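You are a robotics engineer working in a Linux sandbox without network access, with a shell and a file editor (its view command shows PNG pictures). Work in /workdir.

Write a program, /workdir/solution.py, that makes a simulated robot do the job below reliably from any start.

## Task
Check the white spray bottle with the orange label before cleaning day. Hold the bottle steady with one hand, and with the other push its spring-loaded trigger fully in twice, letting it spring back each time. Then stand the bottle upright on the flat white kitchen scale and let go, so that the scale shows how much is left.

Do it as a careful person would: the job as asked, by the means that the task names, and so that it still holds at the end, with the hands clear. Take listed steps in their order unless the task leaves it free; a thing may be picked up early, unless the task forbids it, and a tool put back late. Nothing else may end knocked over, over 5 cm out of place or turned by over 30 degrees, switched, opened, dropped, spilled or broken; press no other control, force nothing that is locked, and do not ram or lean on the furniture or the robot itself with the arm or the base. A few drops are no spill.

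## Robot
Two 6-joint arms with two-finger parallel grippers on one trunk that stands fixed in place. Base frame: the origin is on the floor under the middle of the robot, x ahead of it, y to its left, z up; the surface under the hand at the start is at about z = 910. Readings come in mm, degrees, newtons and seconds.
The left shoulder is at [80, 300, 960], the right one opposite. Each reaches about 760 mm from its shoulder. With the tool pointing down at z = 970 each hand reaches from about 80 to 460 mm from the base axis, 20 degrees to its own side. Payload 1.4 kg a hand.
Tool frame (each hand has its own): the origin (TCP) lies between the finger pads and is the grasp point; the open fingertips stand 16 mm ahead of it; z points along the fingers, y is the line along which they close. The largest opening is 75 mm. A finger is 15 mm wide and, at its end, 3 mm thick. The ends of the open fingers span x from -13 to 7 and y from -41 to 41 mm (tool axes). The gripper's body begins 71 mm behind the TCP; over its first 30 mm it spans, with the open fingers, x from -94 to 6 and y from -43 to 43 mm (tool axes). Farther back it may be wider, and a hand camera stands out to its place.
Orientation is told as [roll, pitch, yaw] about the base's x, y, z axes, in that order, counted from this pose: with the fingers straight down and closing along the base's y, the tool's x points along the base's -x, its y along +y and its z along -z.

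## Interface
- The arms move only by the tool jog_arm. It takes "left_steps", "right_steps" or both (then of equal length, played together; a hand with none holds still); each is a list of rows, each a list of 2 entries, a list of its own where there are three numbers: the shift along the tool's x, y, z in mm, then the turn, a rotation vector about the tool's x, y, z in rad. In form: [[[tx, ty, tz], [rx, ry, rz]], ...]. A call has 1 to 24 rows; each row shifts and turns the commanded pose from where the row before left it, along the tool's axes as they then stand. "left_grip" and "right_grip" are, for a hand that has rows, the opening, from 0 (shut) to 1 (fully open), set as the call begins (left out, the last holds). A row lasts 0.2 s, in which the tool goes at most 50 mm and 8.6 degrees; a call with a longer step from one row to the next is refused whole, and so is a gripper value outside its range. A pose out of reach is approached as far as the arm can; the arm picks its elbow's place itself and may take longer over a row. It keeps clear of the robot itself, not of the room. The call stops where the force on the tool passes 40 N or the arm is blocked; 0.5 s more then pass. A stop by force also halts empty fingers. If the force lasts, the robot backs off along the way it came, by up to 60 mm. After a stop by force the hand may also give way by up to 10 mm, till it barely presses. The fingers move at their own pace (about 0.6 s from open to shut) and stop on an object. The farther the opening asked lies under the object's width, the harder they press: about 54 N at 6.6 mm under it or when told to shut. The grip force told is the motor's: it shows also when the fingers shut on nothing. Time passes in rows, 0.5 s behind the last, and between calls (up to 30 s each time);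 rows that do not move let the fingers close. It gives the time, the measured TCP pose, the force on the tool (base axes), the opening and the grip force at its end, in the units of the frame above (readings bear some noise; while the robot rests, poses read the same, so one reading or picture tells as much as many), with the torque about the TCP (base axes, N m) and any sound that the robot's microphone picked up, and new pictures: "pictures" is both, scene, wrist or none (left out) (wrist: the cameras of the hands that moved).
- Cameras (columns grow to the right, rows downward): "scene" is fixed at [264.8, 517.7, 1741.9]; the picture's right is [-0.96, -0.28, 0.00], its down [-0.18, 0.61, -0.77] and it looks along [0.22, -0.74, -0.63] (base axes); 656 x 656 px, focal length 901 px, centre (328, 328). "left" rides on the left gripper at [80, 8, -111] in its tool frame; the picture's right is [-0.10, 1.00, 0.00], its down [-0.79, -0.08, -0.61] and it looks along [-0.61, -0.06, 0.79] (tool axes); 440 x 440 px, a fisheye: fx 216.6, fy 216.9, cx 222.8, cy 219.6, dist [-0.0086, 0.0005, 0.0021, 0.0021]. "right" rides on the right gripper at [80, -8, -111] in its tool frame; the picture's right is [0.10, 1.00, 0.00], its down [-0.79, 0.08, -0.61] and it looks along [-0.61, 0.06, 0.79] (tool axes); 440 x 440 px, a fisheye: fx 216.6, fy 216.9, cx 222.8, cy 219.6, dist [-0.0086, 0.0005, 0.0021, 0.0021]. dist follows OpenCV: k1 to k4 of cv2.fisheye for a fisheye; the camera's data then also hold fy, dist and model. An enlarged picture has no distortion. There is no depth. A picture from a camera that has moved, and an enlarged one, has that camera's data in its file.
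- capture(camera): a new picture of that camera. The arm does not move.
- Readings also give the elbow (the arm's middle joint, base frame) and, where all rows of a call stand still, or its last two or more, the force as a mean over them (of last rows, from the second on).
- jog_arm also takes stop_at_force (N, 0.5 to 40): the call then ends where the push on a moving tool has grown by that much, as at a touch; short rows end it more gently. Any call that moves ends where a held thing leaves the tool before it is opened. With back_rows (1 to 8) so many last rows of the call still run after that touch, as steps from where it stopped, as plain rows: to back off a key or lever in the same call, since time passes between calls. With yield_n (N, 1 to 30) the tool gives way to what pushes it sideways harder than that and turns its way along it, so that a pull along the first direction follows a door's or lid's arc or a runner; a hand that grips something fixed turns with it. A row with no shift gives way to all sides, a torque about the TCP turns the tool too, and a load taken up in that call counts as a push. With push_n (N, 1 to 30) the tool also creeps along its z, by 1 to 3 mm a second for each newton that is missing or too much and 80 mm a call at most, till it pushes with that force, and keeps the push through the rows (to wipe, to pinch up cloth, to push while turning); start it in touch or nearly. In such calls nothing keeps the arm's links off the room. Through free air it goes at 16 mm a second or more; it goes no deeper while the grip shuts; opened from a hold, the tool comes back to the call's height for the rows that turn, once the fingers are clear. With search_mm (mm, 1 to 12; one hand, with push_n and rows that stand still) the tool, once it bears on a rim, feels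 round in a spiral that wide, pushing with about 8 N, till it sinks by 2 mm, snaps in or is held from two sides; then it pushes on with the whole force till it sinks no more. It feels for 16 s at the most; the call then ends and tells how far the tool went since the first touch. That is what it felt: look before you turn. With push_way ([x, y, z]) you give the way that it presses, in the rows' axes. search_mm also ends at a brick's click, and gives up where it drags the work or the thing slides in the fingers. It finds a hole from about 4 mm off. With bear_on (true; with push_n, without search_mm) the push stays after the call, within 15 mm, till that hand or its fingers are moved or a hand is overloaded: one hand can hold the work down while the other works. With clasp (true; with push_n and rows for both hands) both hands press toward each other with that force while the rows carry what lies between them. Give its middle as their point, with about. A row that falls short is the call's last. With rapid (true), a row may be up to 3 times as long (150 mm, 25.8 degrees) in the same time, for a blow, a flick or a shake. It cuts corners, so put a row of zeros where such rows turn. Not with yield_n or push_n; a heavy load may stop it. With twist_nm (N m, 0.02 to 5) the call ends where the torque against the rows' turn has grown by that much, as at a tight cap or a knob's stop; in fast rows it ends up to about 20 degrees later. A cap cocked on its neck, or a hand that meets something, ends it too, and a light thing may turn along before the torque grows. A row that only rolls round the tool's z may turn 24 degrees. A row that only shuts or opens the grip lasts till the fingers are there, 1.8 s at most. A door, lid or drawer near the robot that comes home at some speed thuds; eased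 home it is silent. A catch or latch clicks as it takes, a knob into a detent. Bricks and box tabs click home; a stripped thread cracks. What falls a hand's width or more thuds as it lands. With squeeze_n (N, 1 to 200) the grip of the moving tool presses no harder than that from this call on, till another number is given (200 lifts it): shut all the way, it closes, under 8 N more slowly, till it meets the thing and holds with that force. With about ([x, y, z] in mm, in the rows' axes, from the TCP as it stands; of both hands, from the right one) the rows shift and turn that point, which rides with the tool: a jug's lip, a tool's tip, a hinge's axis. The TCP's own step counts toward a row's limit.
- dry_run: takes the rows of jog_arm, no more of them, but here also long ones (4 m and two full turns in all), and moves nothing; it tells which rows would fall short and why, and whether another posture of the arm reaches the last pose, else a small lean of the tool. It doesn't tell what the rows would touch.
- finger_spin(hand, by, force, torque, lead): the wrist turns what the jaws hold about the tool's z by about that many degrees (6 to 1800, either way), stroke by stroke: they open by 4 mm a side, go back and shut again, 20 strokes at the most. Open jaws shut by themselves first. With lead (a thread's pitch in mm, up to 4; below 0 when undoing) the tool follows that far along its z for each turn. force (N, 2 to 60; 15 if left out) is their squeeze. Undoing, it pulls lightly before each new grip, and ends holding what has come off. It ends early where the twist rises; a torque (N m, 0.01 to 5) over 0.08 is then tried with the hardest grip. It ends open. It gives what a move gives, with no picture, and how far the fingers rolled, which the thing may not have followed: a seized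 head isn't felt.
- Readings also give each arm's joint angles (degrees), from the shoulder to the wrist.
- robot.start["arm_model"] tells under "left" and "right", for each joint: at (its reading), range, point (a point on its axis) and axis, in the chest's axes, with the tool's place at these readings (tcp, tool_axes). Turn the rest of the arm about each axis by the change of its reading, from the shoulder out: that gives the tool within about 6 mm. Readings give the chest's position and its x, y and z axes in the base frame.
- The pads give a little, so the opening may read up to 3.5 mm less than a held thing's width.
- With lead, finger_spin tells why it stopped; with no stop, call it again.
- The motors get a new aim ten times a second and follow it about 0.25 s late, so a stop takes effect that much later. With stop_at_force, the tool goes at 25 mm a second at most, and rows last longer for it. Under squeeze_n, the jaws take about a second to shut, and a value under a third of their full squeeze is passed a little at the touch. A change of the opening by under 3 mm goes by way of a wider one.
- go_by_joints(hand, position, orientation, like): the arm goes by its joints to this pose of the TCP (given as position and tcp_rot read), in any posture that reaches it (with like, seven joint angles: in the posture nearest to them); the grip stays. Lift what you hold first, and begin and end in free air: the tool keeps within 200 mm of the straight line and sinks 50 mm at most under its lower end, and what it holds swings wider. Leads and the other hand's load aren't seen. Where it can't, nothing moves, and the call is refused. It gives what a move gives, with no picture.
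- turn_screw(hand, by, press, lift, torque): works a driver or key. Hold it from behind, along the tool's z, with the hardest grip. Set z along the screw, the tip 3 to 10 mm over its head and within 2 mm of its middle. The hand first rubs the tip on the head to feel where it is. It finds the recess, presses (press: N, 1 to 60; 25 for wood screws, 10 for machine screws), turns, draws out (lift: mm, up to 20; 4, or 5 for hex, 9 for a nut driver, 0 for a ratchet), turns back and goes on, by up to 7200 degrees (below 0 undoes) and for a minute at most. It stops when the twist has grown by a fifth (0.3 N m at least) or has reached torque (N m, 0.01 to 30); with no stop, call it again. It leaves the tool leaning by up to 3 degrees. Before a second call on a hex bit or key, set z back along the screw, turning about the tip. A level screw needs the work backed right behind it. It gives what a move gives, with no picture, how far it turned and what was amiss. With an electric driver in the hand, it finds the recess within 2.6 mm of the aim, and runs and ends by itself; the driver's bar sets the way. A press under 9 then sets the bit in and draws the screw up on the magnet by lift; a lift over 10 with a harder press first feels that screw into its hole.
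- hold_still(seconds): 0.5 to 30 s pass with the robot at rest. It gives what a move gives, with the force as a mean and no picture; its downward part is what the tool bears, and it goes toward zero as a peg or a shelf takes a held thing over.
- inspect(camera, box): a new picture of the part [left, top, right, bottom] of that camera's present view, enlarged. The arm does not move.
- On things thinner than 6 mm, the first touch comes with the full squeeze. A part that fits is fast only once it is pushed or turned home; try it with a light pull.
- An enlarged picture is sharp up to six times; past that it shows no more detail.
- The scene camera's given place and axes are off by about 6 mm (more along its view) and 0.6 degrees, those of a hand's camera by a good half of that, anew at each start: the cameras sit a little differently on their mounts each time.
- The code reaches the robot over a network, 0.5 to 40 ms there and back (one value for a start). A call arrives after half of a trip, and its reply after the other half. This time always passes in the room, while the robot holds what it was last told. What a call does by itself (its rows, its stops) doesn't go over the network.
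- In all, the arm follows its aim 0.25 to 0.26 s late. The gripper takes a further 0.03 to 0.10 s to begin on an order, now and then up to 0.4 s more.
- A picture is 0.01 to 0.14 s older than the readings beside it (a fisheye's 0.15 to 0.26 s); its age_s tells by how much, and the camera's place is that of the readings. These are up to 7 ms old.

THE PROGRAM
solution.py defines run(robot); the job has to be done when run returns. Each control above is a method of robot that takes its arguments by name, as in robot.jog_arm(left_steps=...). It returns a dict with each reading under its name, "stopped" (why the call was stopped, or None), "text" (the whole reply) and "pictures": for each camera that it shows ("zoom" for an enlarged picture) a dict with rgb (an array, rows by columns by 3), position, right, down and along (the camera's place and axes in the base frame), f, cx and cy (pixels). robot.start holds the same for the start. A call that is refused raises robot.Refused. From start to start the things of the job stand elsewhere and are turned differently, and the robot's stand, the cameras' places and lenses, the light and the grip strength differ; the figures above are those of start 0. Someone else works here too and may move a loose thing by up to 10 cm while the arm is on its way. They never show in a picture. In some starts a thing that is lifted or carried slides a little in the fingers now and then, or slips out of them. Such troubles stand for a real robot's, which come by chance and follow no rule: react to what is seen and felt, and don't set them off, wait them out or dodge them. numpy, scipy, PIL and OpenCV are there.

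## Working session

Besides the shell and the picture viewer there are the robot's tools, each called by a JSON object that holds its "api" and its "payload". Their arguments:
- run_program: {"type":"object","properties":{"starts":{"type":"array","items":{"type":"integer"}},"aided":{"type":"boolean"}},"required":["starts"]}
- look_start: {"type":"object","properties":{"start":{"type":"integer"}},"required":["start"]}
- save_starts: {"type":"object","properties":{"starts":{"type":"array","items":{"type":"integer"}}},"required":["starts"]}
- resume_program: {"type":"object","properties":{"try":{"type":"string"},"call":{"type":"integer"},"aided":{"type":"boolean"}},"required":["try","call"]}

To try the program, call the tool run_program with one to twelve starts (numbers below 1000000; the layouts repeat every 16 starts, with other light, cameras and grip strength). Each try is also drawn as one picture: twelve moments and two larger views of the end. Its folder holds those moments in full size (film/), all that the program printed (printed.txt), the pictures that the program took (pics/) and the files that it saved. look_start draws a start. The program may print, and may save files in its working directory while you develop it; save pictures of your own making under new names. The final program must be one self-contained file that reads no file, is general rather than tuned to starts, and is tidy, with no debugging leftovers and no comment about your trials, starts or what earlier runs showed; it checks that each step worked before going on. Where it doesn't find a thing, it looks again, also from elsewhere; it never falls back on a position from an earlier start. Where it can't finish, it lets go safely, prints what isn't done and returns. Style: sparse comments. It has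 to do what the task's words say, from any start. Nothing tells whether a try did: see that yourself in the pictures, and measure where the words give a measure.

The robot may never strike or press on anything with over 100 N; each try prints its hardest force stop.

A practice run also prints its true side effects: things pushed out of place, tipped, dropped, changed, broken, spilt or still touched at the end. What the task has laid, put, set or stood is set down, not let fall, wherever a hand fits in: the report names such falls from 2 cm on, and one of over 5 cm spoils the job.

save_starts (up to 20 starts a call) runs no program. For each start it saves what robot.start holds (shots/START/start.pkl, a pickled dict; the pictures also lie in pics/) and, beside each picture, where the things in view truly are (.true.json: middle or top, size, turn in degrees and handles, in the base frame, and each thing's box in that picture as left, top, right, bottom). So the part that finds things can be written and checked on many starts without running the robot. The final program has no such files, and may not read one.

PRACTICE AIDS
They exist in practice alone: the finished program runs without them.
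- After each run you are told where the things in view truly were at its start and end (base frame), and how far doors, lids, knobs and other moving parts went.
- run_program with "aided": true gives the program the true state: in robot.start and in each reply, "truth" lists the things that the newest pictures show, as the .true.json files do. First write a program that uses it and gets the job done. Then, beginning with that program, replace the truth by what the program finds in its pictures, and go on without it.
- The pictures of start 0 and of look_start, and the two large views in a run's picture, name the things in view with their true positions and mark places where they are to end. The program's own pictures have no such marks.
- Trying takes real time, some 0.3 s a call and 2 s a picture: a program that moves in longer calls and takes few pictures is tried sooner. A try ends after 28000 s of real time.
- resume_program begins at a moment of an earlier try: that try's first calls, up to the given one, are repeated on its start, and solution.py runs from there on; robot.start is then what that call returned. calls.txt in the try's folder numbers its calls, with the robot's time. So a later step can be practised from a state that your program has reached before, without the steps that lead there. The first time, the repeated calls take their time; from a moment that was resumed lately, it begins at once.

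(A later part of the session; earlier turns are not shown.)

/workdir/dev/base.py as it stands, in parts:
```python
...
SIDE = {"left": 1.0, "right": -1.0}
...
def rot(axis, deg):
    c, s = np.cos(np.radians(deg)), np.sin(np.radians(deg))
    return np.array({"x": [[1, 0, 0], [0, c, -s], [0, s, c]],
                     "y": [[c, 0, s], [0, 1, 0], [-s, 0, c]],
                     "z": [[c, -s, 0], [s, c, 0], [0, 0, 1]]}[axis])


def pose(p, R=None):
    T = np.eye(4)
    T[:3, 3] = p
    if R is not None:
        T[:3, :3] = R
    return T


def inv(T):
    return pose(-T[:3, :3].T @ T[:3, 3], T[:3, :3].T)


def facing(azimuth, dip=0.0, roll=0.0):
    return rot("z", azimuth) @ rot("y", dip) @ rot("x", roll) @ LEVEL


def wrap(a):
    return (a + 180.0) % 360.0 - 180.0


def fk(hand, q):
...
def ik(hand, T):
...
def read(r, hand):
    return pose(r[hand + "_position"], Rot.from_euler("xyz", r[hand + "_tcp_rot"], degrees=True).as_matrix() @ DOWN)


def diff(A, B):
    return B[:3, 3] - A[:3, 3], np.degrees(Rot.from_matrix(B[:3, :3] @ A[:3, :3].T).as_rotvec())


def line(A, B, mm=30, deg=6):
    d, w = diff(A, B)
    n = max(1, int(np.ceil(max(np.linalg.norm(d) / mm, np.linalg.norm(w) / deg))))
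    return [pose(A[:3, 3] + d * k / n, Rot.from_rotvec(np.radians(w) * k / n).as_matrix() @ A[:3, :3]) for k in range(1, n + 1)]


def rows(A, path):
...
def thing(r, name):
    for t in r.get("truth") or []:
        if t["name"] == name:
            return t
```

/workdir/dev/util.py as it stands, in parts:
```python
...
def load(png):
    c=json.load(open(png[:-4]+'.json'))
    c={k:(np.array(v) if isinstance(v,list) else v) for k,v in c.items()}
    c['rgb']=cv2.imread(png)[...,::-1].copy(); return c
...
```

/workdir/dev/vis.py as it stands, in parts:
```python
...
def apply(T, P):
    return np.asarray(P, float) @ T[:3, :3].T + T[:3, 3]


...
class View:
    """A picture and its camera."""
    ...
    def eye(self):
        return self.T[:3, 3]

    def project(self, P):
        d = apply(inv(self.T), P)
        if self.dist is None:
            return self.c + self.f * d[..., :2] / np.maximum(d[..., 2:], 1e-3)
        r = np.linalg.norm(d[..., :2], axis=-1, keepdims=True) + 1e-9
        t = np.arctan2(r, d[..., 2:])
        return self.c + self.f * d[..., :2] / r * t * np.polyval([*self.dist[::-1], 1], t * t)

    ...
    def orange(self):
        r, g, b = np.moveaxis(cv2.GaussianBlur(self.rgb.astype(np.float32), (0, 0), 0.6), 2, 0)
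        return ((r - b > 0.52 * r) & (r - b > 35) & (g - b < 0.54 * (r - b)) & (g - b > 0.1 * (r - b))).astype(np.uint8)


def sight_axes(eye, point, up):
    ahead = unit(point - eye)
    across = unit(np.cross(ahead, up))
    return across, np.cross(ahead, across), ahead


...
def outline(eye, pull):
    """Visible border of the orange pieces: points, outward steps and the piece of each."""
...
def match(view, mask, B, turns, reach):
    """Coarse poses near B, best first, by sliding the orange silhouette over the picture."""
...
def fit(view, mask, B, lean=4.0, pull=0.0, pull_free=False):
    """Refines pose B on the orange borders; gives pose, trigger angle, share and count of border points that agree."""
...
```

{"api": "run_program", "payload": {"starts": [7], "aided": true}}

```text
start 7: the program ran to its end; ended at 97 s after 74 calls; force stops 0; side effects: scale was pushed out of place; picture: runs/005_start7/film.png
truly, at the start (base frame, mm): spray bottle middle [549.0, 4.0, 1045.0], turned -112.0 degrees; spray bottle trigger middle [562.0, 38.0, 1135.0], turned to -0.0 degrees (shut 0.0, open 20.0); kitchen scale pan top [528.0, -203.0, 928.0], turned -90.0 degrees; kitchen scale tare button middle [424.0, -258.0, 929.0], slid to -0.0 (shut 0.0, open 2.0); kitchen scale middle [510.0, -203.0, 919.0], turned -90.0 degrees; laundry detergent middle [810.0, -330.0, 1051.0], turned -98.0 degrees; lid middle [810.0, -330.0, 1176.0], turned -98.0 degrees; measuring jug middle [750.0, -33.0, 982.0], turned -120.0 degrees; washing machine soap drawer middle [475.0, 44.0, 770.0], slid to 0.0 (shut 0.0, open 200.0)
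truly, at the end (base frame, mm): spray bottle middle [518.0, -175.0, 1045.0], turned -133.0 degrees; spray bottle trigger middle [543.0, -148.0, 1135.0], turned to -0.0 degrees (shut 0.0, open 20.0); kitchen scale pan top [539.0, -300.0, 928.0], turned -76.0 degrees; kitchen scale middle [522.0, -304.0, 919.0], turned -76.0 degrees; kitchen scale tare button middle [452.0, -379.0, 929.0], slid to -0.0 (shut 0.0, open 2.0); lid middle [810.0, -330.0, 1176.0], turned -98.0 degrees; measuring jug middle [750.0, -33.0, 982.0], turned -120.0 degrees; laundry detergent middle [810.0, -330.0, 1051.0], turned -98.0 degrees; washing machine soap drawer middle [475.0, 44.0, 770.0], slid to 0.0 (shut 0.0, open 200.0)
truly, parts that move: spray bottle trigger turns from 0 (shut) to 20 (open) degrees: -0 at the start, -0 to -0 on the way, -0 at the end; kitchen scale tare button slides from 0 (shut) to 2 (open) mm: -0 at the start, -0 to -0 on the way, -0 at the end; washing machine soap drawer slides from 0 (shut) to 200 (open) mm: 0 at the start, 0 to 0 on the way, 0 at the end; washer inlet tap turns from 0 (shut) to 90 (open) degrees: 90 at the start, 90 to 90 on the way, 90 at the end; washer mains rocker turns from -7 (shut) to 7 (open) degrees: 7 at the start, 7 to 7 on the way, 7 at the end
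0.0))
lift r  [  6.2   1.  -68.8] [-4.7  9.  -0.4] F [0.1, -0.1, -8.5] w 30.0 (([547.0, 5.0, 1046.0], -112.0, 3, 909.0), ([563.0, 38.0, 1158.0], -0.0))
lift r  [  8.3   2.4 -79.5] [-5.5 10.5 -0.3] F [0.4, -0.1, -8.9] w 30.0 (([547.0, 6.0, 1047.0], -112.0, 5, 908.0), ([567.0, 41.0, 1158.0], -0.0))
 look scene 0.96 [ 542.4    7.4 1151.4] [528.2  -4.  922.1] [ 2.2  4.  67.3] 0.0 0.99 153 [1.9 2.9 3.6 0.5 0.8 0.7 0. ]
carry r  [  2.9   3.4 -70.7] [-5.9 11.8  0.6] F [-9.8, -3.3, -8.2] w 30.0 (([497.0, 24.0, 1058.0], -84.0, 8, 919.0), ([509.0, 55.0, 1171.0], -0.0))
carry r  [  1.6   1.2 -78. ] [-7.7 10.4  0.6] F [-4.2, -4.5, -11.5] w 30.0 (([518.0, 55.0, 1048.0], -118.0, 7, 908.0), ([539.0, 95.0, 1157.0], -0.0))
carry r  [  4.9   1.8 -64.8] [-7.6  9.1 -0.7] F [-3.8, -5.2, -8.5] w 30.0 (([521.0, -7.0, 1065.0], -160.0, 12, 922.0), ([555.0, 28.0, 1173.0], -0.0))
carry r  [  0.3   5.6 -50.4] [-4.7  8.7  2.4] F [-8.1, 0.3, -7.9] w 30.0 (([477.0, 8.0, 1081.0], -67.0, 8, 939.0), ([479.0, 32.0, 1196.0], -0.0))
carry r  [  4.3   5.  -79.6] [-5.4 11.5  1. ] F [-2.1, -1.2, -7.5] w 30.0 (([539.0, -9.0, 1048.0], -118.0, 5, 908.0), ([563.0, 26.0, 1158.0], -0.0))
carry r  [  2.4  26.  -81.3] [ 1.6 15.6  5. ] F [4.8, 5.5, -6.4] w 30.0 (([521.0, -172.0, 1047.0], -134.0, 8, 907.0), ([558.0, -152.0, 1157.0], -0.0))
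lower r  [  1.1  23.4 -70.4] [ 1.3 13.9  4.7] F [3.0, 5.4, -3.5] w 30.0 (([521.0, -175.0, 1047.0], -134.0, 6, 907.0), ([555.0, -155.0, 1158.0], -0.0))
lower r  [ -1.4  21.9 -59.4] [ 1.4 12.3  4.7] F [0.7, 4.8, -3.0] w 30.0 (([520.0, -177.0, 1046.0], -134.0, 4, 908.0), ([551.0, -157.0, 1158.0], -0.0))
lower r  [ -3.5  20.4 -48.3] [ 1.5 10.5  4.4] F [-1.4, 3.9, -0.4] w 30.0 (([520.0, -178.0, 1046.0], -134.0, 3, 910.0), ([547.0, -159.0, 1159.0], -0.0))
lower r  [ -4.4  18.9 -36.4] [1.7 8.5 4.3] F [-0.8, 3.3, 0.9] w 30.0 (([520.0, -180.0, 1046.0], -135.0, 2, 909.0), ([544.0, -161.0, 1160.0], -0.0))
lower r  [ -3.6  18.9 -24.8] [2.  6.4 4.4] F [-1.4, 2.2, 1.1] w 30.0 (([522.0, -179.0, 1046.0], -135.0, 2, 909.0), ([546.0, -160.0, 1159.0], -0.0))
lower r  [ -4.6  18.5 -13.1] [2.3 4.2 4.3] F [-0.8, 3.7, 2.9] w 30.0 (([521.0, -179.0, 1046.0], -135.0, 2, 909.0), ([545.0, -161.0, 1160.0], -0.0))
open r  [-2.   5.6 -4. ] [0.2 1.2 1.6] F [-0.8, 0.5, 1.3] w 74.4 (([519.0, -174.0, 1045.0], -134.0, 0, 910.0), ([542.0, -151.0, 1158.0], -0.0))
back r  [-0.6  1.5  3.6] [ 0.4 -0.5  0.5] F [3.7, 2.3, 2.1] w 74.3 (([518.0, -175.0, 1045.0], -133.0, 0, 910.0), ([540.0, -151.0, 1158.0], -0.0))
```

```bash
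cd /workdir; head -9 runs/005_start7/printed.txt | cut -c1-130; cat > dev/ident.py <<'E'
import sys,pickle
exec(open('dev/base.py').read())
np.set_printoptions(precision=2)
def jac(h,q):
    T=fk(h,q);J=[]
    for e in np.eye(6):
        d,w=diff(T,fk(h,q+e*.01)); J.append(np.r_[d/1000/np.radians(.01),w/.01])
    return np.array(J).T
log=pickle.load(open(sys.argv[1],'rb'))
for h,L in (('right',log[:30]),('left',log[31:])):
    D=[];Tq=[]
    for cmd,r in L:
        q=ik(h,read(r,h));dq=q-ik(h,cmd[h]);tau=jac(h,q).T@np.r_[r[h+'_contact_force'],r[h+'_wrist_torque']]
        D.append(dq);Tq.append(tau)
        if h=='right' and 4<len(D)<24: print(dq,tau,r[h+'_contact_force'],r[h+'_wrist_torque'],-jac(h,q)[2])
    D=np.radians(D);Tq=np.array(Tq)
    for j in range(6):
        p=np.polyfit(D[:,j],Tq[:,j],1);print(h,j,p,np.std(Tq[:,j]-np.polyval(p,D[:,j])).round(2),np.degrees(D[:,j].std()).round(2),np.degrees(D[:,j].mean()).round(2))
h='left'
for (c0,_),(c,r) in list(zip(log[31:],log[32:]))[::2]:
    print(ik(h,c[h])-ik(h,c0[h]),ik(h,read(r,h))-ik(h,c[h]),diff(c[h],read(r,h))[0])
E
python3 dev/ident.py runs/005_start7/log.pkl
```

```text
pre r  [ 3.8 -2.3 -4.9] [-0.4  0.7 -0.5] F [4.2, -0.6, -2.5] w 75.2 (([549.0, 4.0, 1045.0], -112.0, 0, 910.0), ([561.0, 35.0, 1158
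  exact 4 [-1.1  0.   1.2]
shut r  [ 0.7 -0.3 -0.6] [ 0.5 -0.2 -0.4] F [1.7, 1.0, 0.0] w 29.7 (([546.0, 6.0, 1045.0], -111.0, 1, 910.0), ([555.0, 37.0, 1158.
lift r  [  1.5  -1.6 -12.1] [-0.1  0.9 -0.5] F [0.4, -0.7, -2.2] w 29.7 (([546.0, 5.0, 1045.0], -111.0, 1, 910.0), ([555.0, 37.0, 
lift r  [  3.1  -0.5 -23.3] [-1.   2.5 -0.4] F [0.5, 1.4, -5.7] w 29.7 (([547.0, 6.0, 1045.0], -112.0, 1, 910.0), ([558.0, 37.0, 1
lift r  [  3.4  -0.1 -35.2] [-2.   4.1 -0.5] F [0.0, -0.1, -5.5] w 29.7 (([547.0, 5.0, 1045.0], -112.0, 0, 910.0), ([558.0, 36.0, 
lift r  [  4.7   0.1 -46.7] [-3.   6.  -0.5] F [-0.8, 0.0, -6.6] w 30.0 (([547.0, 6.0, 1045.0], -112.0, 0, 910.0), ([560.0, 36.0, 
lift r  [  5.2   1.3 -57.7] [-3.8  7.4 -0.5] F [1.7, -0.6, -9.6] w 30.0 (([547.0, 6.0, 1045.0], -112.0, 1, 909.0), ([561.0, 37.0, 
lift r  [  6.2   1.  -68.8] [-4.7  9.  -0.4] F [0.1, -0.1, -8.5] w 30.0 (([547.0, 5.0, 1046.0], -112.0, 3, 909.0), ([563.0, 38.0, 
[ 0.06 -0.05  0.29 -0.55  0.01  0.15] [ 0.1  -0.42 -0.04 -0.12  0.07  0.04] [-1.2, -0.6, 0.5] [-0.01, 0.04, 0.02] [-0.    0.55  0.45  0.24  0.01 -0.  ]
[ 0.19  0.2   0.19 -0.69 -0.12  0.11] [-0.57  0.14  0.08  0.03 -0.12 -0.05] [0.6, -0.9, -0.3] [0.01, -0.04, 0.05] [-0.    0.55  0.45  0.24  0.01 -0.  ]
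[ 0.12  0.39  0.1  -0.79 -0.15  0.1 ] [-0.24  0.97  0.3   0.36 -0.11 -0.02] [2.1, 0.8, -1.2] [0.01, 0.0, 0.02] [-0.    0.55  0.45  0.24  0.01 -0.  ]
[ 0.08  0.4   0.13 -0.99 -0.52  0.16] [-0.01  0.17 -0.31 -0.04 -0.06  0.02] [1.7, 1.0, 0.0] [0.1, -0.07, 0.03] [-0.    0.55  0.45  0.24  0.01 -0.  ]
[-0.08  0.97  0.99 -1.18 -0.52  0.16] [-0.51  0.92  0.7   0.23 -0.16 -0.07] [0.4, -0.7, -2.2] [0.18, -0.23, -0.05] [-0.    0.55  0.45  0.24  0.01 -0.  ]
[-0.08  1.47  1.13  0.05 -0.44  0.16] [0.54 3.01 2.2  1.09 0.18 0.05] [0.5, 1.4, -5.7] [0.22, -0.21, 0.02] [-0.    0.55  0.46  0.24  0.01 -0.  ]
[-0.04  1.74  1.76  1.05 -0.49  0.06] [-0.04  2.78  2.29  1.07  0.03  0.03] [0.0, -0.1, -5.5] [0.2, -0.17, 0.01] [-0.    0.55  0.46  0.24  0.01 -0.  ]
[-0.09  2.01  2.    2.69 -0.44  0.04] [ 0.22  3.24  2.84  1.27  0.12 -0.01] [-0.8, 0.0, -6.6] [0.19, -0.24, -0.02] [-0.    0.55  0.46  0.24  0.01 -0.  ]
[ 0.01  2.4   2.45  3.48 -0.46 -0.06] [-0.81  5.01  3.88  1.81 -0.21 -0.09] [1.7, -0.6, -9.6] [0.33, -0.37, 0.0] [-0.    0.55  0.47  0.24  0.01 -0.  ]
[-0.13  2.67  2.89  4.59 -0.26 -0.02] [-0.14  4.34  3.62  1.65 -0.04 -0.05] [0.1, -0.1, -8.5] [0.24, -0.3, -0.06] [-0.    0.55  0.47  0.24  0.01 -0.  ]
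[-0.12  3.3   2.87  5.71 -0.2  -0.03] [-0.22  4.65  3.84  1.77 -0.07 -0.09] [0.4, -0.1, -8.9] [0.19, -0.29, -0.05] [-0.    0.56  0.47  0.24  0.01 -0.  ]
[ 0.11  1.85  3.53  8.47  0.78 -0.95] [1.57 2.64 4.46 1.6  1.47 0.29] [-9.8, -3.3, -8.2] [-0.03, 0.03, -0.12] [-0.    0.51  0.42  0.19  0.03 -0.01]
[-0.29  1.54  3.4   8.    0.8   0.73] [-0.47  5.2   5.78  2.54 -0.12 -0.01] [-4.2, -4.5, -11.5] [0.25, -0.3, 0.09] [-0.    0.56  0.48  0.24 -0.    0.  ]
[-0.15  1.68  3.24  8.38 -1.12  1.99] [-1.16  3.29  3.96  1.4  -1.13 -0.1 ] [-3.8, -5.2, -8.5] [0.07, -0.01, 0.1] [-0.    0.52  0.41  0.17 -0.04  0.01]
[ 0.25  1.8   3.21  9.08  0.3  -0.89] [0.63 3.09 4.12 1.6  0.87 0.09] [-5.7, -2.4, -8.3] [0.0, -0.03, -0.06] [-0.    0.49  0.43  0.19  0.02 -0.01]
[ 0.34  1.83  2.96  5.62  2.79 -0.81] [2.43 2.44 3.35 0.79 1.69 0.31] [-8.1, 0.3, -7.9] [0.0, 0.04, -0.16] [-0.    0.47  0.36  0.12  0.08 -0.01]
[-0.1   2.82  2.71  7.06  0.84  1.12] [0.14 3.51 3.63 1.65 0.14 0.13] [-2.1, -1.2, -7.5] [0.24, -0.12, 0.1] [-0.    0.54  0.48  0.24  0.   -0.  ]
[1.7  3.45 1.64 9.41 2.45 5.02] [1.82 3.54 2.08 1.11 0.37 0.74] [4.8, 5.5, -6.4] [0.7, -0.13, -0.17] [-0.    0.46  0.48  0.24  0.   -0.  ]
[1.5  2.69 1.32 8.94 2.38 4.43] [2.09 2.33 1.32 0.9  0.55 0.78] [3.0, 5.4, -3.5] [0.57, 0.26, -0.07] [-0.    0.46  0.47  0.24  0.   -0.  ]
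right 0 [78.36  0.  ] 0.6 0.6 0.32
right 1 [82.8   0.03] 0.84 1.21 1.13
right 2 [85.41 -0.46] 0.52 1.21 1.4
right 3 [7.58 0.21] 0.63 3.8 3.67
right 4 [16.23  0.02] 0.4 1.16 0.62
right 5 [8.29 0.03] 0.15 1.8 1.1
left 0 [6.73 0.36] 0.72 0.6 -2.94
left 1 [6.91 1.14] 0.63 2.3 -8.86
left 2 [-0.22  0.05] 0.79 1.19 -2.37
left 3 [-0.7   0.31] 0.28 4.83 22.84
left 4 [-0.34  0.04] 0.36 0.92 2.36
left 5 [-0.23  0.06] 0.12 2.84 12.44
[  3.93  22.06  -1.81 -41.01   0.08 -23.78] [ -2.28 -11.     2.2   19.94  -0.45  12.15] [-10.48 -13.24  10.47]
[  1.33  -6.95 -17.38  52.7   -3.64  33.69] [-3.52 -7.86 -3.13 22.89  3.47 12.85] [-13.13 -15.95  10.97]
[ -0.4  -22.46   1.06  42.38  -3.16  20.31] [-3.39 -6.36 -4.01 21.05  3.41 10.67] [ -8.51 -11.82   7.58]
[  2.64  11.16  -5.12  -4.47   2.51 -17.08] [-3.42 -5.72 -3.01 15.39  3.65  7.7 ] [-10.52 -13.53  10.41]
[  0.48 -11.85   6.37   1.34 -11.73   5.57] [ -3.32 -12.61  -2.85  35.96   2.49  21.43] [ -7.63 -13.1   14.1 ]
[  2.46   6.57   0.5  -13.91   0.85  -7.54] [-2.76 -9.99 -1.68 22.56  1.44 12.42] [-10.   -12.82  15.  ]
[  4.27   5.3   -0.56 -12.99  -7.12  -9.06] [ -3.19 -11.78  -1.4   28.57   2.32  16.64] [ -9.69 -14.41  14.97]
[  1.46   6.44   0.57 -14.14  -0.94 -10.26] [ -3.14 -10.04  -2.94  24.59   2.7   13.43] [ -8.68 -12.65  16.6 ]
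[-0.43 -1.03 -1.26 -0.21 -0.09 -0.43] [-2.77 -8.4  -2.01 21.96  2.2  11.64] [ -7.11 -10.55   6.76]
[-2.76 -1.4  -5.85 15.91  3.48  7.9 ] [-2.96 -6.82 -2.93 19.66  2.89 10.36] [-10.37 -11.55   8.57]
[-0.2  -1.58  1.44  0.89  0.62  1.39] [-2.94 -8.8  -2.79 23.7   2.29 12.61] [ -6.95 -11.82  11.64]
[ 0.32 -0.21  1.16 -3.41 -0.47 -2.09] [-3.22 -8.72 -3.59 24.79  3.01 13.68] [ -6.57 -12.26  13.82]
[ 0.57  1.21 -0.85 -2.68 -1.72 -3.02] [-2.95 -9.85 -2.26 25.03  2.63 14.14] [ -9.42 -11.87  12.  ]
[ 0.09 -1.63 -1.46  4.41 -1.31  1.95] [-3.05 -8.43 -2.17 24.29  2.78 13.59] [ -7.34 -12.03   5.67]
[-0.31  0.7   1.37 -3.27 -0.15  0.54] [-2.91 -9.19 -3.07 24.63  2.37 13.15] [ -8.53 -11.8   13.65]
[ 0.4   0.72 -0.01 -2.04 -0.58 -1.16] [-3.02 -9.49 -2.78 25.34  2.75 13.85] [ -8.61 -11.93  12.09]
[ 0.09  0.02  0.53 -1.25  0.3  -0.77] [-2.83 -9.05 -2.92 24.11  2.18 13.07] [ -8.92 -11.55  12.6 ]
[ 0.39  0.01 -0.12  0.18 -0.62  0.09] [-3.15 -9.07 -2.63 23.76  2.9  12.95] [ -8.78 -12.69  12.27]
[ 0.12 -0.2   0.25 -0.16  0.29 -0.37] [-2.96 -8.66 -2.47 23.74  2.62 13.13] [ -8.61 -11.81   8.7 ]
[ 0.1   0.84  0.19 -2.57 -0.48 -0.85] [-2.88 -9.59 -3.12 25.7   2.46 13.8 ] [ -8.55 -11.29  13.36]
```

```bash
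cd /workdir; python3 - <<'E'
import pickle
exec(open('dev/base.py').read())
log=pickle.load(open('runs/005_start7/log.pkl','rb'))
for i,(c,r) in enumerate(log[28:36]):
    print(i+28,r['time_s'],ik('left',c['left']),ik('left',read(r,'left')),*diff(c['left'],read(r,'left')))
import re
S={}
for i,(c,r) in enumerate(log):
    for l in r['text'].split('\n'):
        S.setdefault(re.sub(r'[-\d.]+','#',l),(i,l))
for k,v in list(S.items())[17:]: print(v)
print(list(log[-1][1].keys()))
E
```

```text
28 46.7 [-0.   4.7 87.5 87.5 -0.1  0.3] [-0.1  4.7 87.5 87.5 -0.1  0.3] [ 0.  -0.1  0. ] [-0.   0.  -0.1]
29 48.2 [-0.   4.7 87.5 87.5 -0.1  0.3] [-0.1  4.7 87.5 87.5 -0.1  0.3] [ 0.  -0.1  0. ] [-0.   0.  -0.1]
30 53.0 [ 10.8 -10.5 142.7 -70.4 -68.4 -26.5] [ 10.5 -10.4 142.5 -69.3 -68.  -25.8] [ 2.2 -0.5 -0.8] [-0.1  0.3  0.3]
31 54.0 [  9.6 -13.  142.  -66.6 -65.6 -22.5] [  9.7 -12.5 142.3 -66.3 -65.9 -22.2] [ 0.6  0.4 -6. ] [ 0.1  1.  -0.2]
32 55.3 [  13.5    9.1  140.2 -107.6  -65.5  -46.3] [ 11.3  -1.9 142.4 -87.7 -65.9 -34.1] [-10.5 -13.2  10.5] [3.9 0.9 0.8]
33 57.4 [  12.5   -6.6  156.2 -105.1  -68.4  -42.7] [  9.5 -21.8 155.6 -75.3 -66.9 -27.4] [ -7.2 -11.1  13.6] [3.6 0.5 1.7]
34 59.4 [ 13.9 -13.5 138.8 -52.4 -72.1  -9. ] [ 10.4 -21.4 135.7 -29.5 -68.6   3.9] [-13.1 -16.   11. ] [3.5 0.5 0.7]
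35 61.3 [ 10.3   1.5 144.  -93.9 -63.9 -35.9] [  8.2  -9.3 143.8 -73.1 -63.4 -24.4] [ -9.6 -10.1  14.8] [4.  0.1 1.1]
(0, "right joints allow a turn about the tool's z of: [100.0, -120.0]")
(0, 'chest position: [-0.1, 0.0, 960.0]')
(0, 'chest axes: [[1.0, 0.0, 0.0], [0.0, 1.0, 0.0], [0.0, 0.0, 1.0]]')
(7, 'left_mean force: [-0.05, 0.08, -0.12]')
(7, 'right_mean force: [1.82, 1.01, -0.02]')
(30, "left joints allow a turn about the tool's z of: [130.0, -90.0]")
(32, 'left hand out of reach, approached as far as the arm can: row 4 (row 4: joint 4 at its end (1 is at the shoulder); short by 11.0 mm and 2.0 degrees)')
['stopped', 'text', 'time_s', 'left_position', 'left_tcp_rot', 'left_contact_force', 'left_wrist_torque', 'left_gripper_width', 'left_finger_force', 'left_joint angles', 'left_elbow', 'right_position', 'right_tcp_rot', 'right_contact_force', 'right_wrist_torque', 'right_gripper_width', 'right_finger_force', 'right_joint angles', 'right_elbow', "left joints allow a turn about the tool's z of", 'chest position', 'chest axes', 'truth']
```

```bash
cd /workdir; cat > dev/t1.py <<'E'
import sys,glob; sys.path.insert(0,'/workdir/dev')
from util import load
exec(open('dev/base.py').read()+open('dev/vis.py').read())
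fs=sorted(glob.glob('runs/004_start7/pics/*zoom.png'))
ims=[]
for f,(x,y,a) in zip([fs[1],fs[2],fs[3],fs[5]],[(549,4,68)]*3+[(499,18,94)]):
    v=View(load(f));m=v.orange();B=pose([x,y,910],rot('z',a))
    sc,C=match(v,m,B,[0],40)[0];C,pull,sh,n,sig=fit(v,m,C)
    P,N,o=outline(apply(inv(C),v.eye),0);px=v.project(apply(C,P))
    c=px.mean(0);h=np.abs(px-c).max()*1.4;k=190/h
    A=np.array([[k,0,190-k*(c[0]-.5)],[0,k,190-k*(c[1]-.5)]])
    im=cv2.warpAffine(v.rgb[...,::-1].copy(),A,(380,380))
    f=im.astype(float);s=np.clip((f[...,2]-f[...,0])/(f[...,2]+1),0,1)
    s=cv2.applyColorMap((s*255).astype(np.uint8),cv2.COLORMAP_JET)
    for p in (px-c)*k+190: cv2.circle(im,tuple(p.round().astype(int)),1,(0,255,0),-1)
    ims.append(np.vstack([im,s]))
cv2.imwrite('pics/a.png',np.hstack(ims))
ims=[]
for i in range(8):
    r=[]
    for h in ('left','right'):
        r.append(cv2.resize(cv2.imread(f'shots/{i}/pics/000_{h}.png')[170:240,140:310],None,fx=2.2,fy=2.2))
    ims.append(np.hstack(r))
cv2.imwrite('pics/b.png',np.hstack([np.vstack(ims[:4]),np.vstack(ims[4:])]))
E
python3 dev/t1.py
```

```text
(no output)
```

View /workdir/pics/a.png

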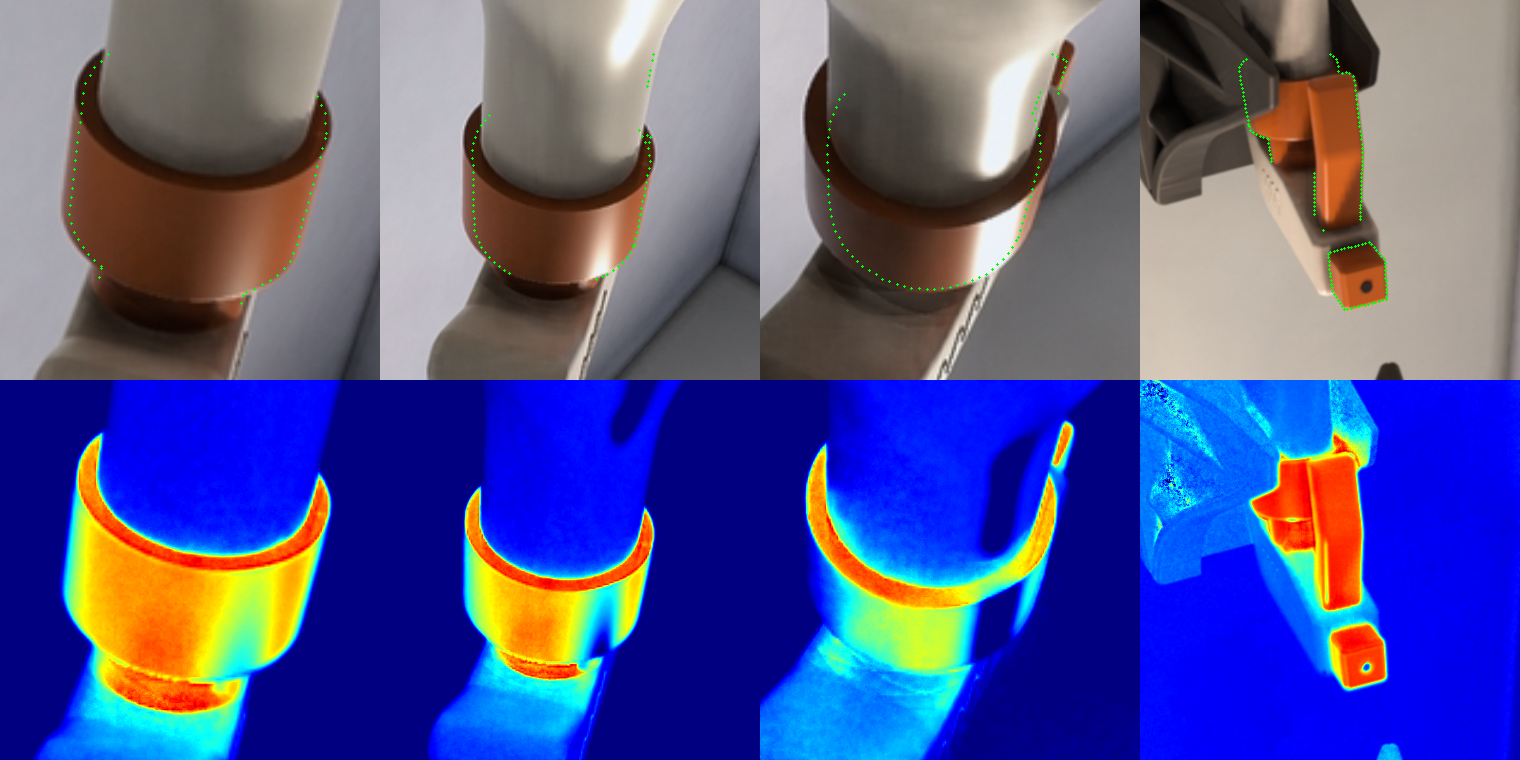

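View /workdir/pics/b.png

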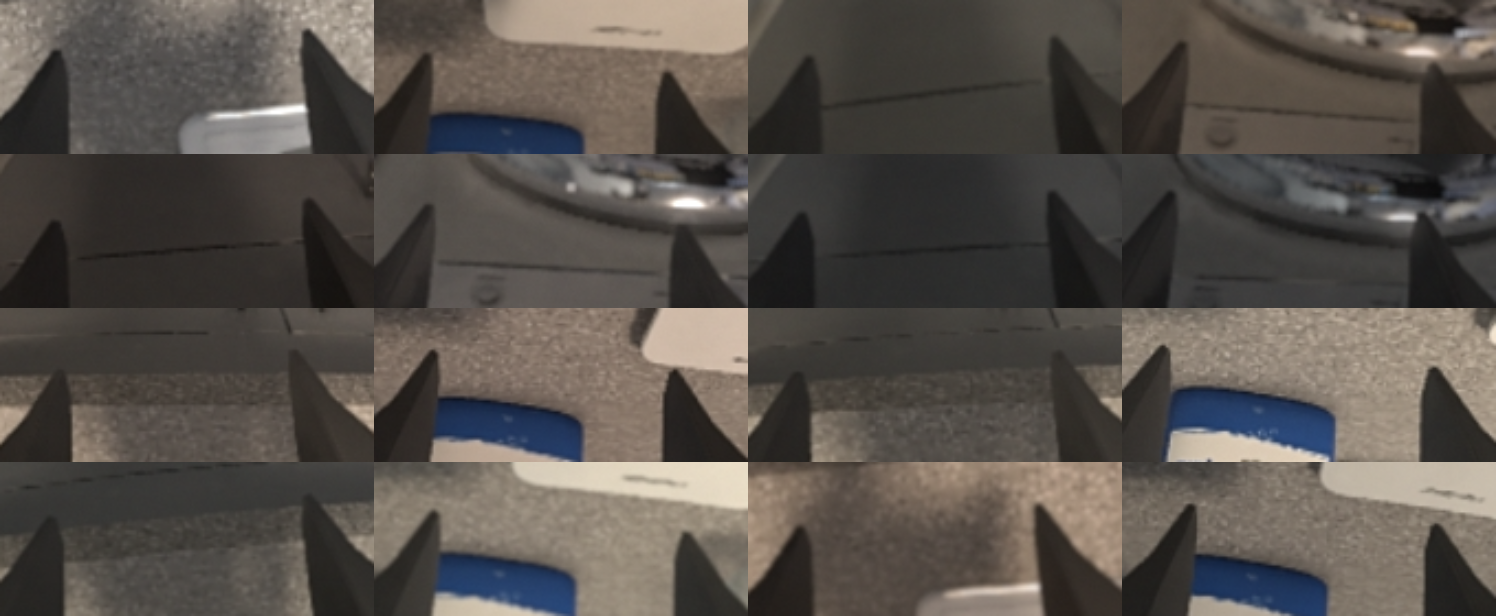

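```bash
cd /workdir; cat >> dev/base.py <<'E'


STIFFNESS = np.array([80.0, 80, 80, 10, 10, 10])
LOW, HIGH = np.array([-120.0, -30, 20, -87, -86, -116]), np.array([120.0, 110, 173, 87.5, 86, 116])


def wind_up(hand, q, force, at=(0, 0, 0)):
    """Joint offsets (degrees) at which the soft joints exert this force at a point of the tool."""
    at = np.r_[at, 1]
    p = fk(hand, q) @ at
    J = np.array([(fk(hand, q + e * 0.01) @ at - p)[:3] for e in np.eye(6)]) / np.radians(0.01) / 1000
    return np.degrees(J @ force / STIFFNESS)
E
cat > dev/reach.py <<'E'
import json
exec(open('dev/base.py').read())
def marg(h,T,F=(0,0,0)):
    q=ik(h,T)
    if q is None: return -99
    c=q+wind_up(h,q,np.array(F,float))
    return min((q-LOW).min(),(HIGH-q).min(),(c-LOW).min(),(HIGH-c).min(),q[2]-30)
for i in range(16):
    b=[t for t in json.load(open(f'shots/{i}/pics/000_scene.true.json'))['things'] if t['name']=='spray bottle'][0]
    p=np.array(b['centre'][:2]+[1100]);o=[]
    for h in SIDE:
      for dip in (-18,-8):
        ok=[a for a in range(-130,131,5) if marg(h,pose(p,facing(a,dip)),(0,0,9))>4 and marg(h,pose(p-40*facing(a)[:,2],facing(a,dip)))>4 and marg(h,pose(p-100*facing(a)[:,2],facing(a,0)))>4]
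        o.append((h[0],dip,ok[:1]+ok[-1:],len(ok)*5-5-(ok[-1]-ok[0]) if ok else 0))
    print(i,p[:2],wrap(b['yaw']+180),*o)
for dip in (-18,-8,0):
  print('dip',dip)
  for x in (480,520,560,600):
    o=[]
    for y in (-80,-40,0,40,80,120):
        ok=[a for a in range(-130,131,5) if all(marg('right',pose([x,y,1100],facing(a,dip)),F)>4 for F in ((0,0,9),(0,18,0)))]
        o.append((y,ok[:1]+ok[-1:]))
    print(x,*o)
E
python3 dev/reach.py
```

```text
0 [589.  -2.] -82.0 ('l', -18, [-80, 20], 0) ('l', -8, [-85, 25], 0) ('r', -18, [-20, 80], 0) ('r', -8, [-25, 85], 0)
1 [551.  11.] -106.0 ('l', -18, [-75, 10], 0) ('l', -8, [-80, 20], 0) ('r', -18, [-15, 80], 0) ('r', -8, [-20, 85], 0)
2 [590.  69.] -90.0 ('l', -18, [-70, 20], 0) ('l', -8, [-75, 30], 0) ('r', -18, [-20, 90], 0) ('r', -8, [-20, 90], 0)
3 [581. -15.] -103.0 ('l', -18, [-85, 20], 0) ('l', -8, [-85, 25], 0) ('r', -18, [-20, 75], 0) ('r', -8, [-25, 80], 0)
4 [583. 139.] 179.0 ('l', -18, [-50, 20], 0) ('l', -8, [-70, 35], 0) ('r', -18, [-5, 85], 0) ('r', -8, [-5, 85], 0)
5 [612. 129.] -103.0 ('l', -18, [-60, 30], 0) ('l', -8, [-70, 35], 0) ('r', -18, [0, 80], 0) ('r', -8, [0, 75], 0)
6 [548.  89.] 125.0 ('l', -18, [-55, 5], 0) ('l', -8, [-75, 25], 0) ('r', -18, [-15, 95], 0) ('r', -8, [-15, 95], 0)
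7 [549.   4.] 68.0 ('l', -18, [-75, 10], 0) ('l', -8, [-85, 20], 0) ('r', -18, [-15, 75], 0) ('r', -8, [-20, 85], 0)
8 [555. 180.] -43.0 ('l', -18, [-35, 5], 0) ('l', -8, [-60, 35], 0) ('r', -18, [0, 85], 0) ('r', -8, [0, 85], 0)
9 [510. -50.] 27.0 ('l', -18, [-80, 5], 0) ('l', -8, [-90, 15], 0) ('r', -18, [5, 50], 0) ('r', -8, [-20, 80], 0)
10 [566.  40.] -172.0 ('l', -18, [-70, 15], 0) ('l', -8, [-80, 25], 0) ('r', -18, [-20, 85], 0) ('r', -8, [-20, 90], 0)
11 [565.  14.] -119.0 ('l', -18, [-75, 15], 0) ('l', -8, [-80, 25], 0) ('r', -18, [-15, 80], 0) ('r', -8, [-20, 85], 0)
12 [511.  40.] 17.0 ('l', -18, [-55, -5], 0) ('l', -8, [-80, 20], 0) ('r', -18, [-5, 80], 0) ('r', -8, [-15, 90], 0)
13 [583.  35.] -145.0 ('l', -18, [-75, 20], 0) ('l', -8, [-80, 25], 0) ('r', -18, [-20, 85], 0) ('r', -8, [-20, 85], 0)
14 [520.  27.] -71.0 ('l', -18, [-60, 0], 0) ('l', -8, [-80, 20], 0) ('r', -18, [-5, 75], 0) ('r', -8, [-15, 85], 0)
15 [690.  41.] 86.0 ('l', -18, [-70, 25], 0) ('l', -8, [-65, 25], 0) ('r', -18, [-5, 60], 0) ('r', -8, [0, 60], 0)
dip -18
480 (-80, [20, 35]) (-40, [15, 45]) (0, [10, 60]) (40, [5, 70]) (80, [0, 85]) (120, [-5, 95])
520 (-80, [5, 45]) (-40, [0, 60]) (0, [-5, 70]) (40, [-5, 80]) (80, [-10, 90]) (120, [-15, 100])
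560 (-80, [-10, 60]) (-40, [-15, 70]) (0, [-15, 80]) (40, [-20, 90]) (80, [-20, 95]) (120, [-15, 95])
600 (-80, [-25, 70]) (-40, [-25, 80]) (0, [-30, 90]) (40, [-25, 90]) (80, [-15, 85]) (120, [-5, 85])
dip -8
480 (-80, [-30, 85]) (-40, [-25, 90]) (0, [-25, 95]) (40, [-20, 100]) (80, [-20, 105]) (120, [-20, 110])
520 (-80, [-35, 85]) (-40, [-30, 90]) (0, [-30, 95]) (40, [-30, 100]) (80, [-25, 105]) (120, [-20, 105])
560 (-80, [-40, 85]) (-40, [-35, 90]) (0, [-35, 100]) (40, [-30, 100]) (80, [-25, 100]) (120, [-15, 95])
600 (-80, [-45, 90]) (-40, [-40, 90]) (0, [-35, 90]) (40, [-25, 90]) (80, [-15, 90]) (120, [-5, 80])
dip 0
480 (-80, [-30, 85]) (-40, [-30, 90]) (0, [-25, 95]) (40, [-25, 100]) (80, [-20, 105]) (120, [-20, 110])
520 (-80, [-35, 85]) (-40, [-30, 90]) (0, [-30, 95]) (40, [-25, 100]) (80, [-25, 105]) (120, [-20, 105])
560 (-80, [-40, 85]) (-40, [-35, 90]) (0, [-30, 95]) (40, [-30, 100]) (80, [-20, 95]) (120, [-10, 90])
600 (-80, [-40, 85]) (-40, [-40, 90]) (0, [-35, 90]) (40, [-25, 90]) (80, [-10, 85]) (120, [0, 75])
```

```bash
cd /workdir; cat > dev/mot0.py <<'E'

import pickle
def show(B):
    return f"{B[:3, 3]} {Rot.from_matrix(B[:3, :3]).as_euler('xyz', degrees=True)}"

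class X:
    def __init__(s, robot):
        s.log = []; s.robot = robot; s.r = robot.start; s.cmd = {h: read(s.r, h) for h in SIDE}
        s.q = {h: ik(h, s.cmd[h]) for h in SIDE}; s.F = {h: np.zeros(3) for h in SIDE}; s.trim = {h: np.zeros(6) for h in SIDE}
        s.shots = []
    def go(s, h, qs, F=None, say=None, **kw):
        F = s.F[h] if F is None else np.array(F, float)
        path = [s.cmd[h]]
        for k, q in enumerate(qs):
            f = s.F[h] + (F - s.F[h]) * (k + 1) / len(qs)
            path += line(path[-1], fk(h, np.clip(q + wind_up(h, q, f) + s.trim[h], LOW, HIGH)), 45, 8)
        path = path[1:] + path[-1:] * kw.pop("rest", 0)
        step = qs[-1] - ([s.q[h]] + list(qs))[-2]; tot = qs[-1] - s.q[h]
        s.q[h], s.F[h] = qs[-1], F
        for i in range(0, len(path), 24):
            s.r = r = s.robot.jog_arm(**{h + "_steps": rows(s.cmd[h], path[i:i + 24])}, **kw)
            s.cmd[h] = path[i:i + 24][-1]
            if r["stopped"] or "reach" in r["text"]: print("STOP", r["stopped"], r["text"][:200])
        s.log.append(dict(h=h, q=s.q[h], step=step, tot=tot, F=F, trim=s.trim[h].copy(), cmd=ik(h, s.cmd[h]), meas=ik(h, read(r, h)), say=say, tr=s.tr()))
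        if say and say[0] != "_":
            print(say, h[0], *diff(fk(h, s.q[h]), read(r, h)), "w", r[h + "_gripper_width"], s.tr())
    def tr(s):
        b, t = thing(s.r, "spray bottle"), thing(s.r, "spray bottle trigger")
        return (b and (b["centre"], b["yaw"], b["tilt"], b["foot_top_z"][0])), t and t["now"]
    def to(s, h, T, mm=15, deg=4, **kw):
        s.go(h, [ik(h, P) for P in line(fk(h, s.q[h]), T, mm, deg)], **kw)
    def swing(s, h, T, **kw):
        q = ik(h, T); n = int(max(np.abs(q - s.q[h]).max() / 6, np.linalg.norm(diff(fk(h, s.q[h]), T)[0]) / 30)) + 1
        s.go(h, list(np.linspace(s.q[h], q, n + 1)[1:]), **kw)
    def fix(s, h, g=.6):
        s.trim[h] += g * (s.q[h] - ik(h, read(s.r, h)))
    def exact(s, h, tol=1.5, n=5):
        for k in range(n):
            if np.linalg.norm(diff(read(s.r, h), fk(h, s.q[h]))[0]) < tol: break
            s.fix(h); s.go(h, [s.q[h]], say="_exact")
    def view(s, cam):
        v = View(s.robot.start["pictures"][cam])
        if cam in SIDE: v.T = read(s.r, cam) @ inv(read(s.robot.start, cam)) @ v.T
        return v
    def zoom(s, cam, c, half, tag=None):
        v = s.view(cam); a, d, _ = sight_axes(v.eye, c, np.array([0, 0, 1.]))
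        px = v.project(np.array([c + half * e for e in (a, -a, d, -d)]))
        r = s.robot.inspect(camera=cam, box=[int(q) for q in np.clip([*px.min(0), *px.max(0)], 0, v.rgb.shape[0])])
        s.shots.append(dict(pic=r["pictures"]["zoom"], cam=cam, tag=tag, truth=r.get("truth"), tool={h: read(s.r, h) for h in SIDE}, width={h: s.r[h + "_gripper_width"] for h in SIDE}))
        return View(r["pictures"]["zoom"])
    def save(s):
        pickle.dump((s.log, s.shots), open("log.pkl", "wb"))

def ok(h, T):
    q = ik(h, T)
    return q is not None and (q > LOW + 3).all() and (q < HIGH - 3).all()
E
cat > dev/e5.py <<'E'

def run(robot):
    x = X(robot); b = thing(x.r, "spray bottle")
    p = np.array(b["centre"][:2] + [1100.])
    x.zoom("scene", p - [0, 0, 55], 140, "whole"); x.zoom("scene", p + [0, 0, 30], 75, "head")
    park = {h: pose([370, 300 * SIDE[h], 1100], facing(0, 10)) for h in SIDE}
    for h in SIDE:
        T = fk(h, x.q[h])
        if T[2, 3] < 990: x.to(h, pose([0, 0, 1000 - T[2, 3]]) @ T, 30)
        x.swing(h, park[h], rest=2)
        x.zoom(h, apply(read(x.r, h), [-5, 0, 0]), 65, "fingers")
    for h in SIDE:
        az = [a for a in range(-130, 131, 5) if ok(h, pose(p - 50 * facing(a)[:, 2], facing(a, -12))) and ok(h, pose(p - 110 * facing(a)[:, 2], facing(a, 0)))]
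        at = lambda a, d, dip: pose(p - d * facing(a)[:, 2], facing(a, dip))
        sel = [az[1], az[len(az) // 2], az[-2]][::int(SIDE[h])]
        for k, a in enumerate(sel):
            if k == 0: x.swing(h, at(a, 110, 0), rest=2)
            else: x.go(h, [ik(h, at(c, 110, 0)) for c in np.linspace(sel[k - 1], a, 10)], rest=2)
            x.zoom(h, p - [0, 0, 10], 95, "far")
            if k != 1:
                x.to(h, at(a, 50, -12), rest=2)
                x.zoom(h, p, 75, "near")
                x.to(h, at(a, 110, 0))
        x.go(h, [ik(h, at(c, 110, 0)) for c in np.linspace(sel[2], sel[1], 10)])
        x.swing(h, park[h], rest=2, **{h + "_grip": 0})
        x.zoom(h, apply(read(x.r, h), [-5, 0, 0]), 40, "shut")
    x.save()
E
cat dev/base.py dev/vis.py dev/mot0.py dev/e5.py > solution.py
```

```text
(no output)
```

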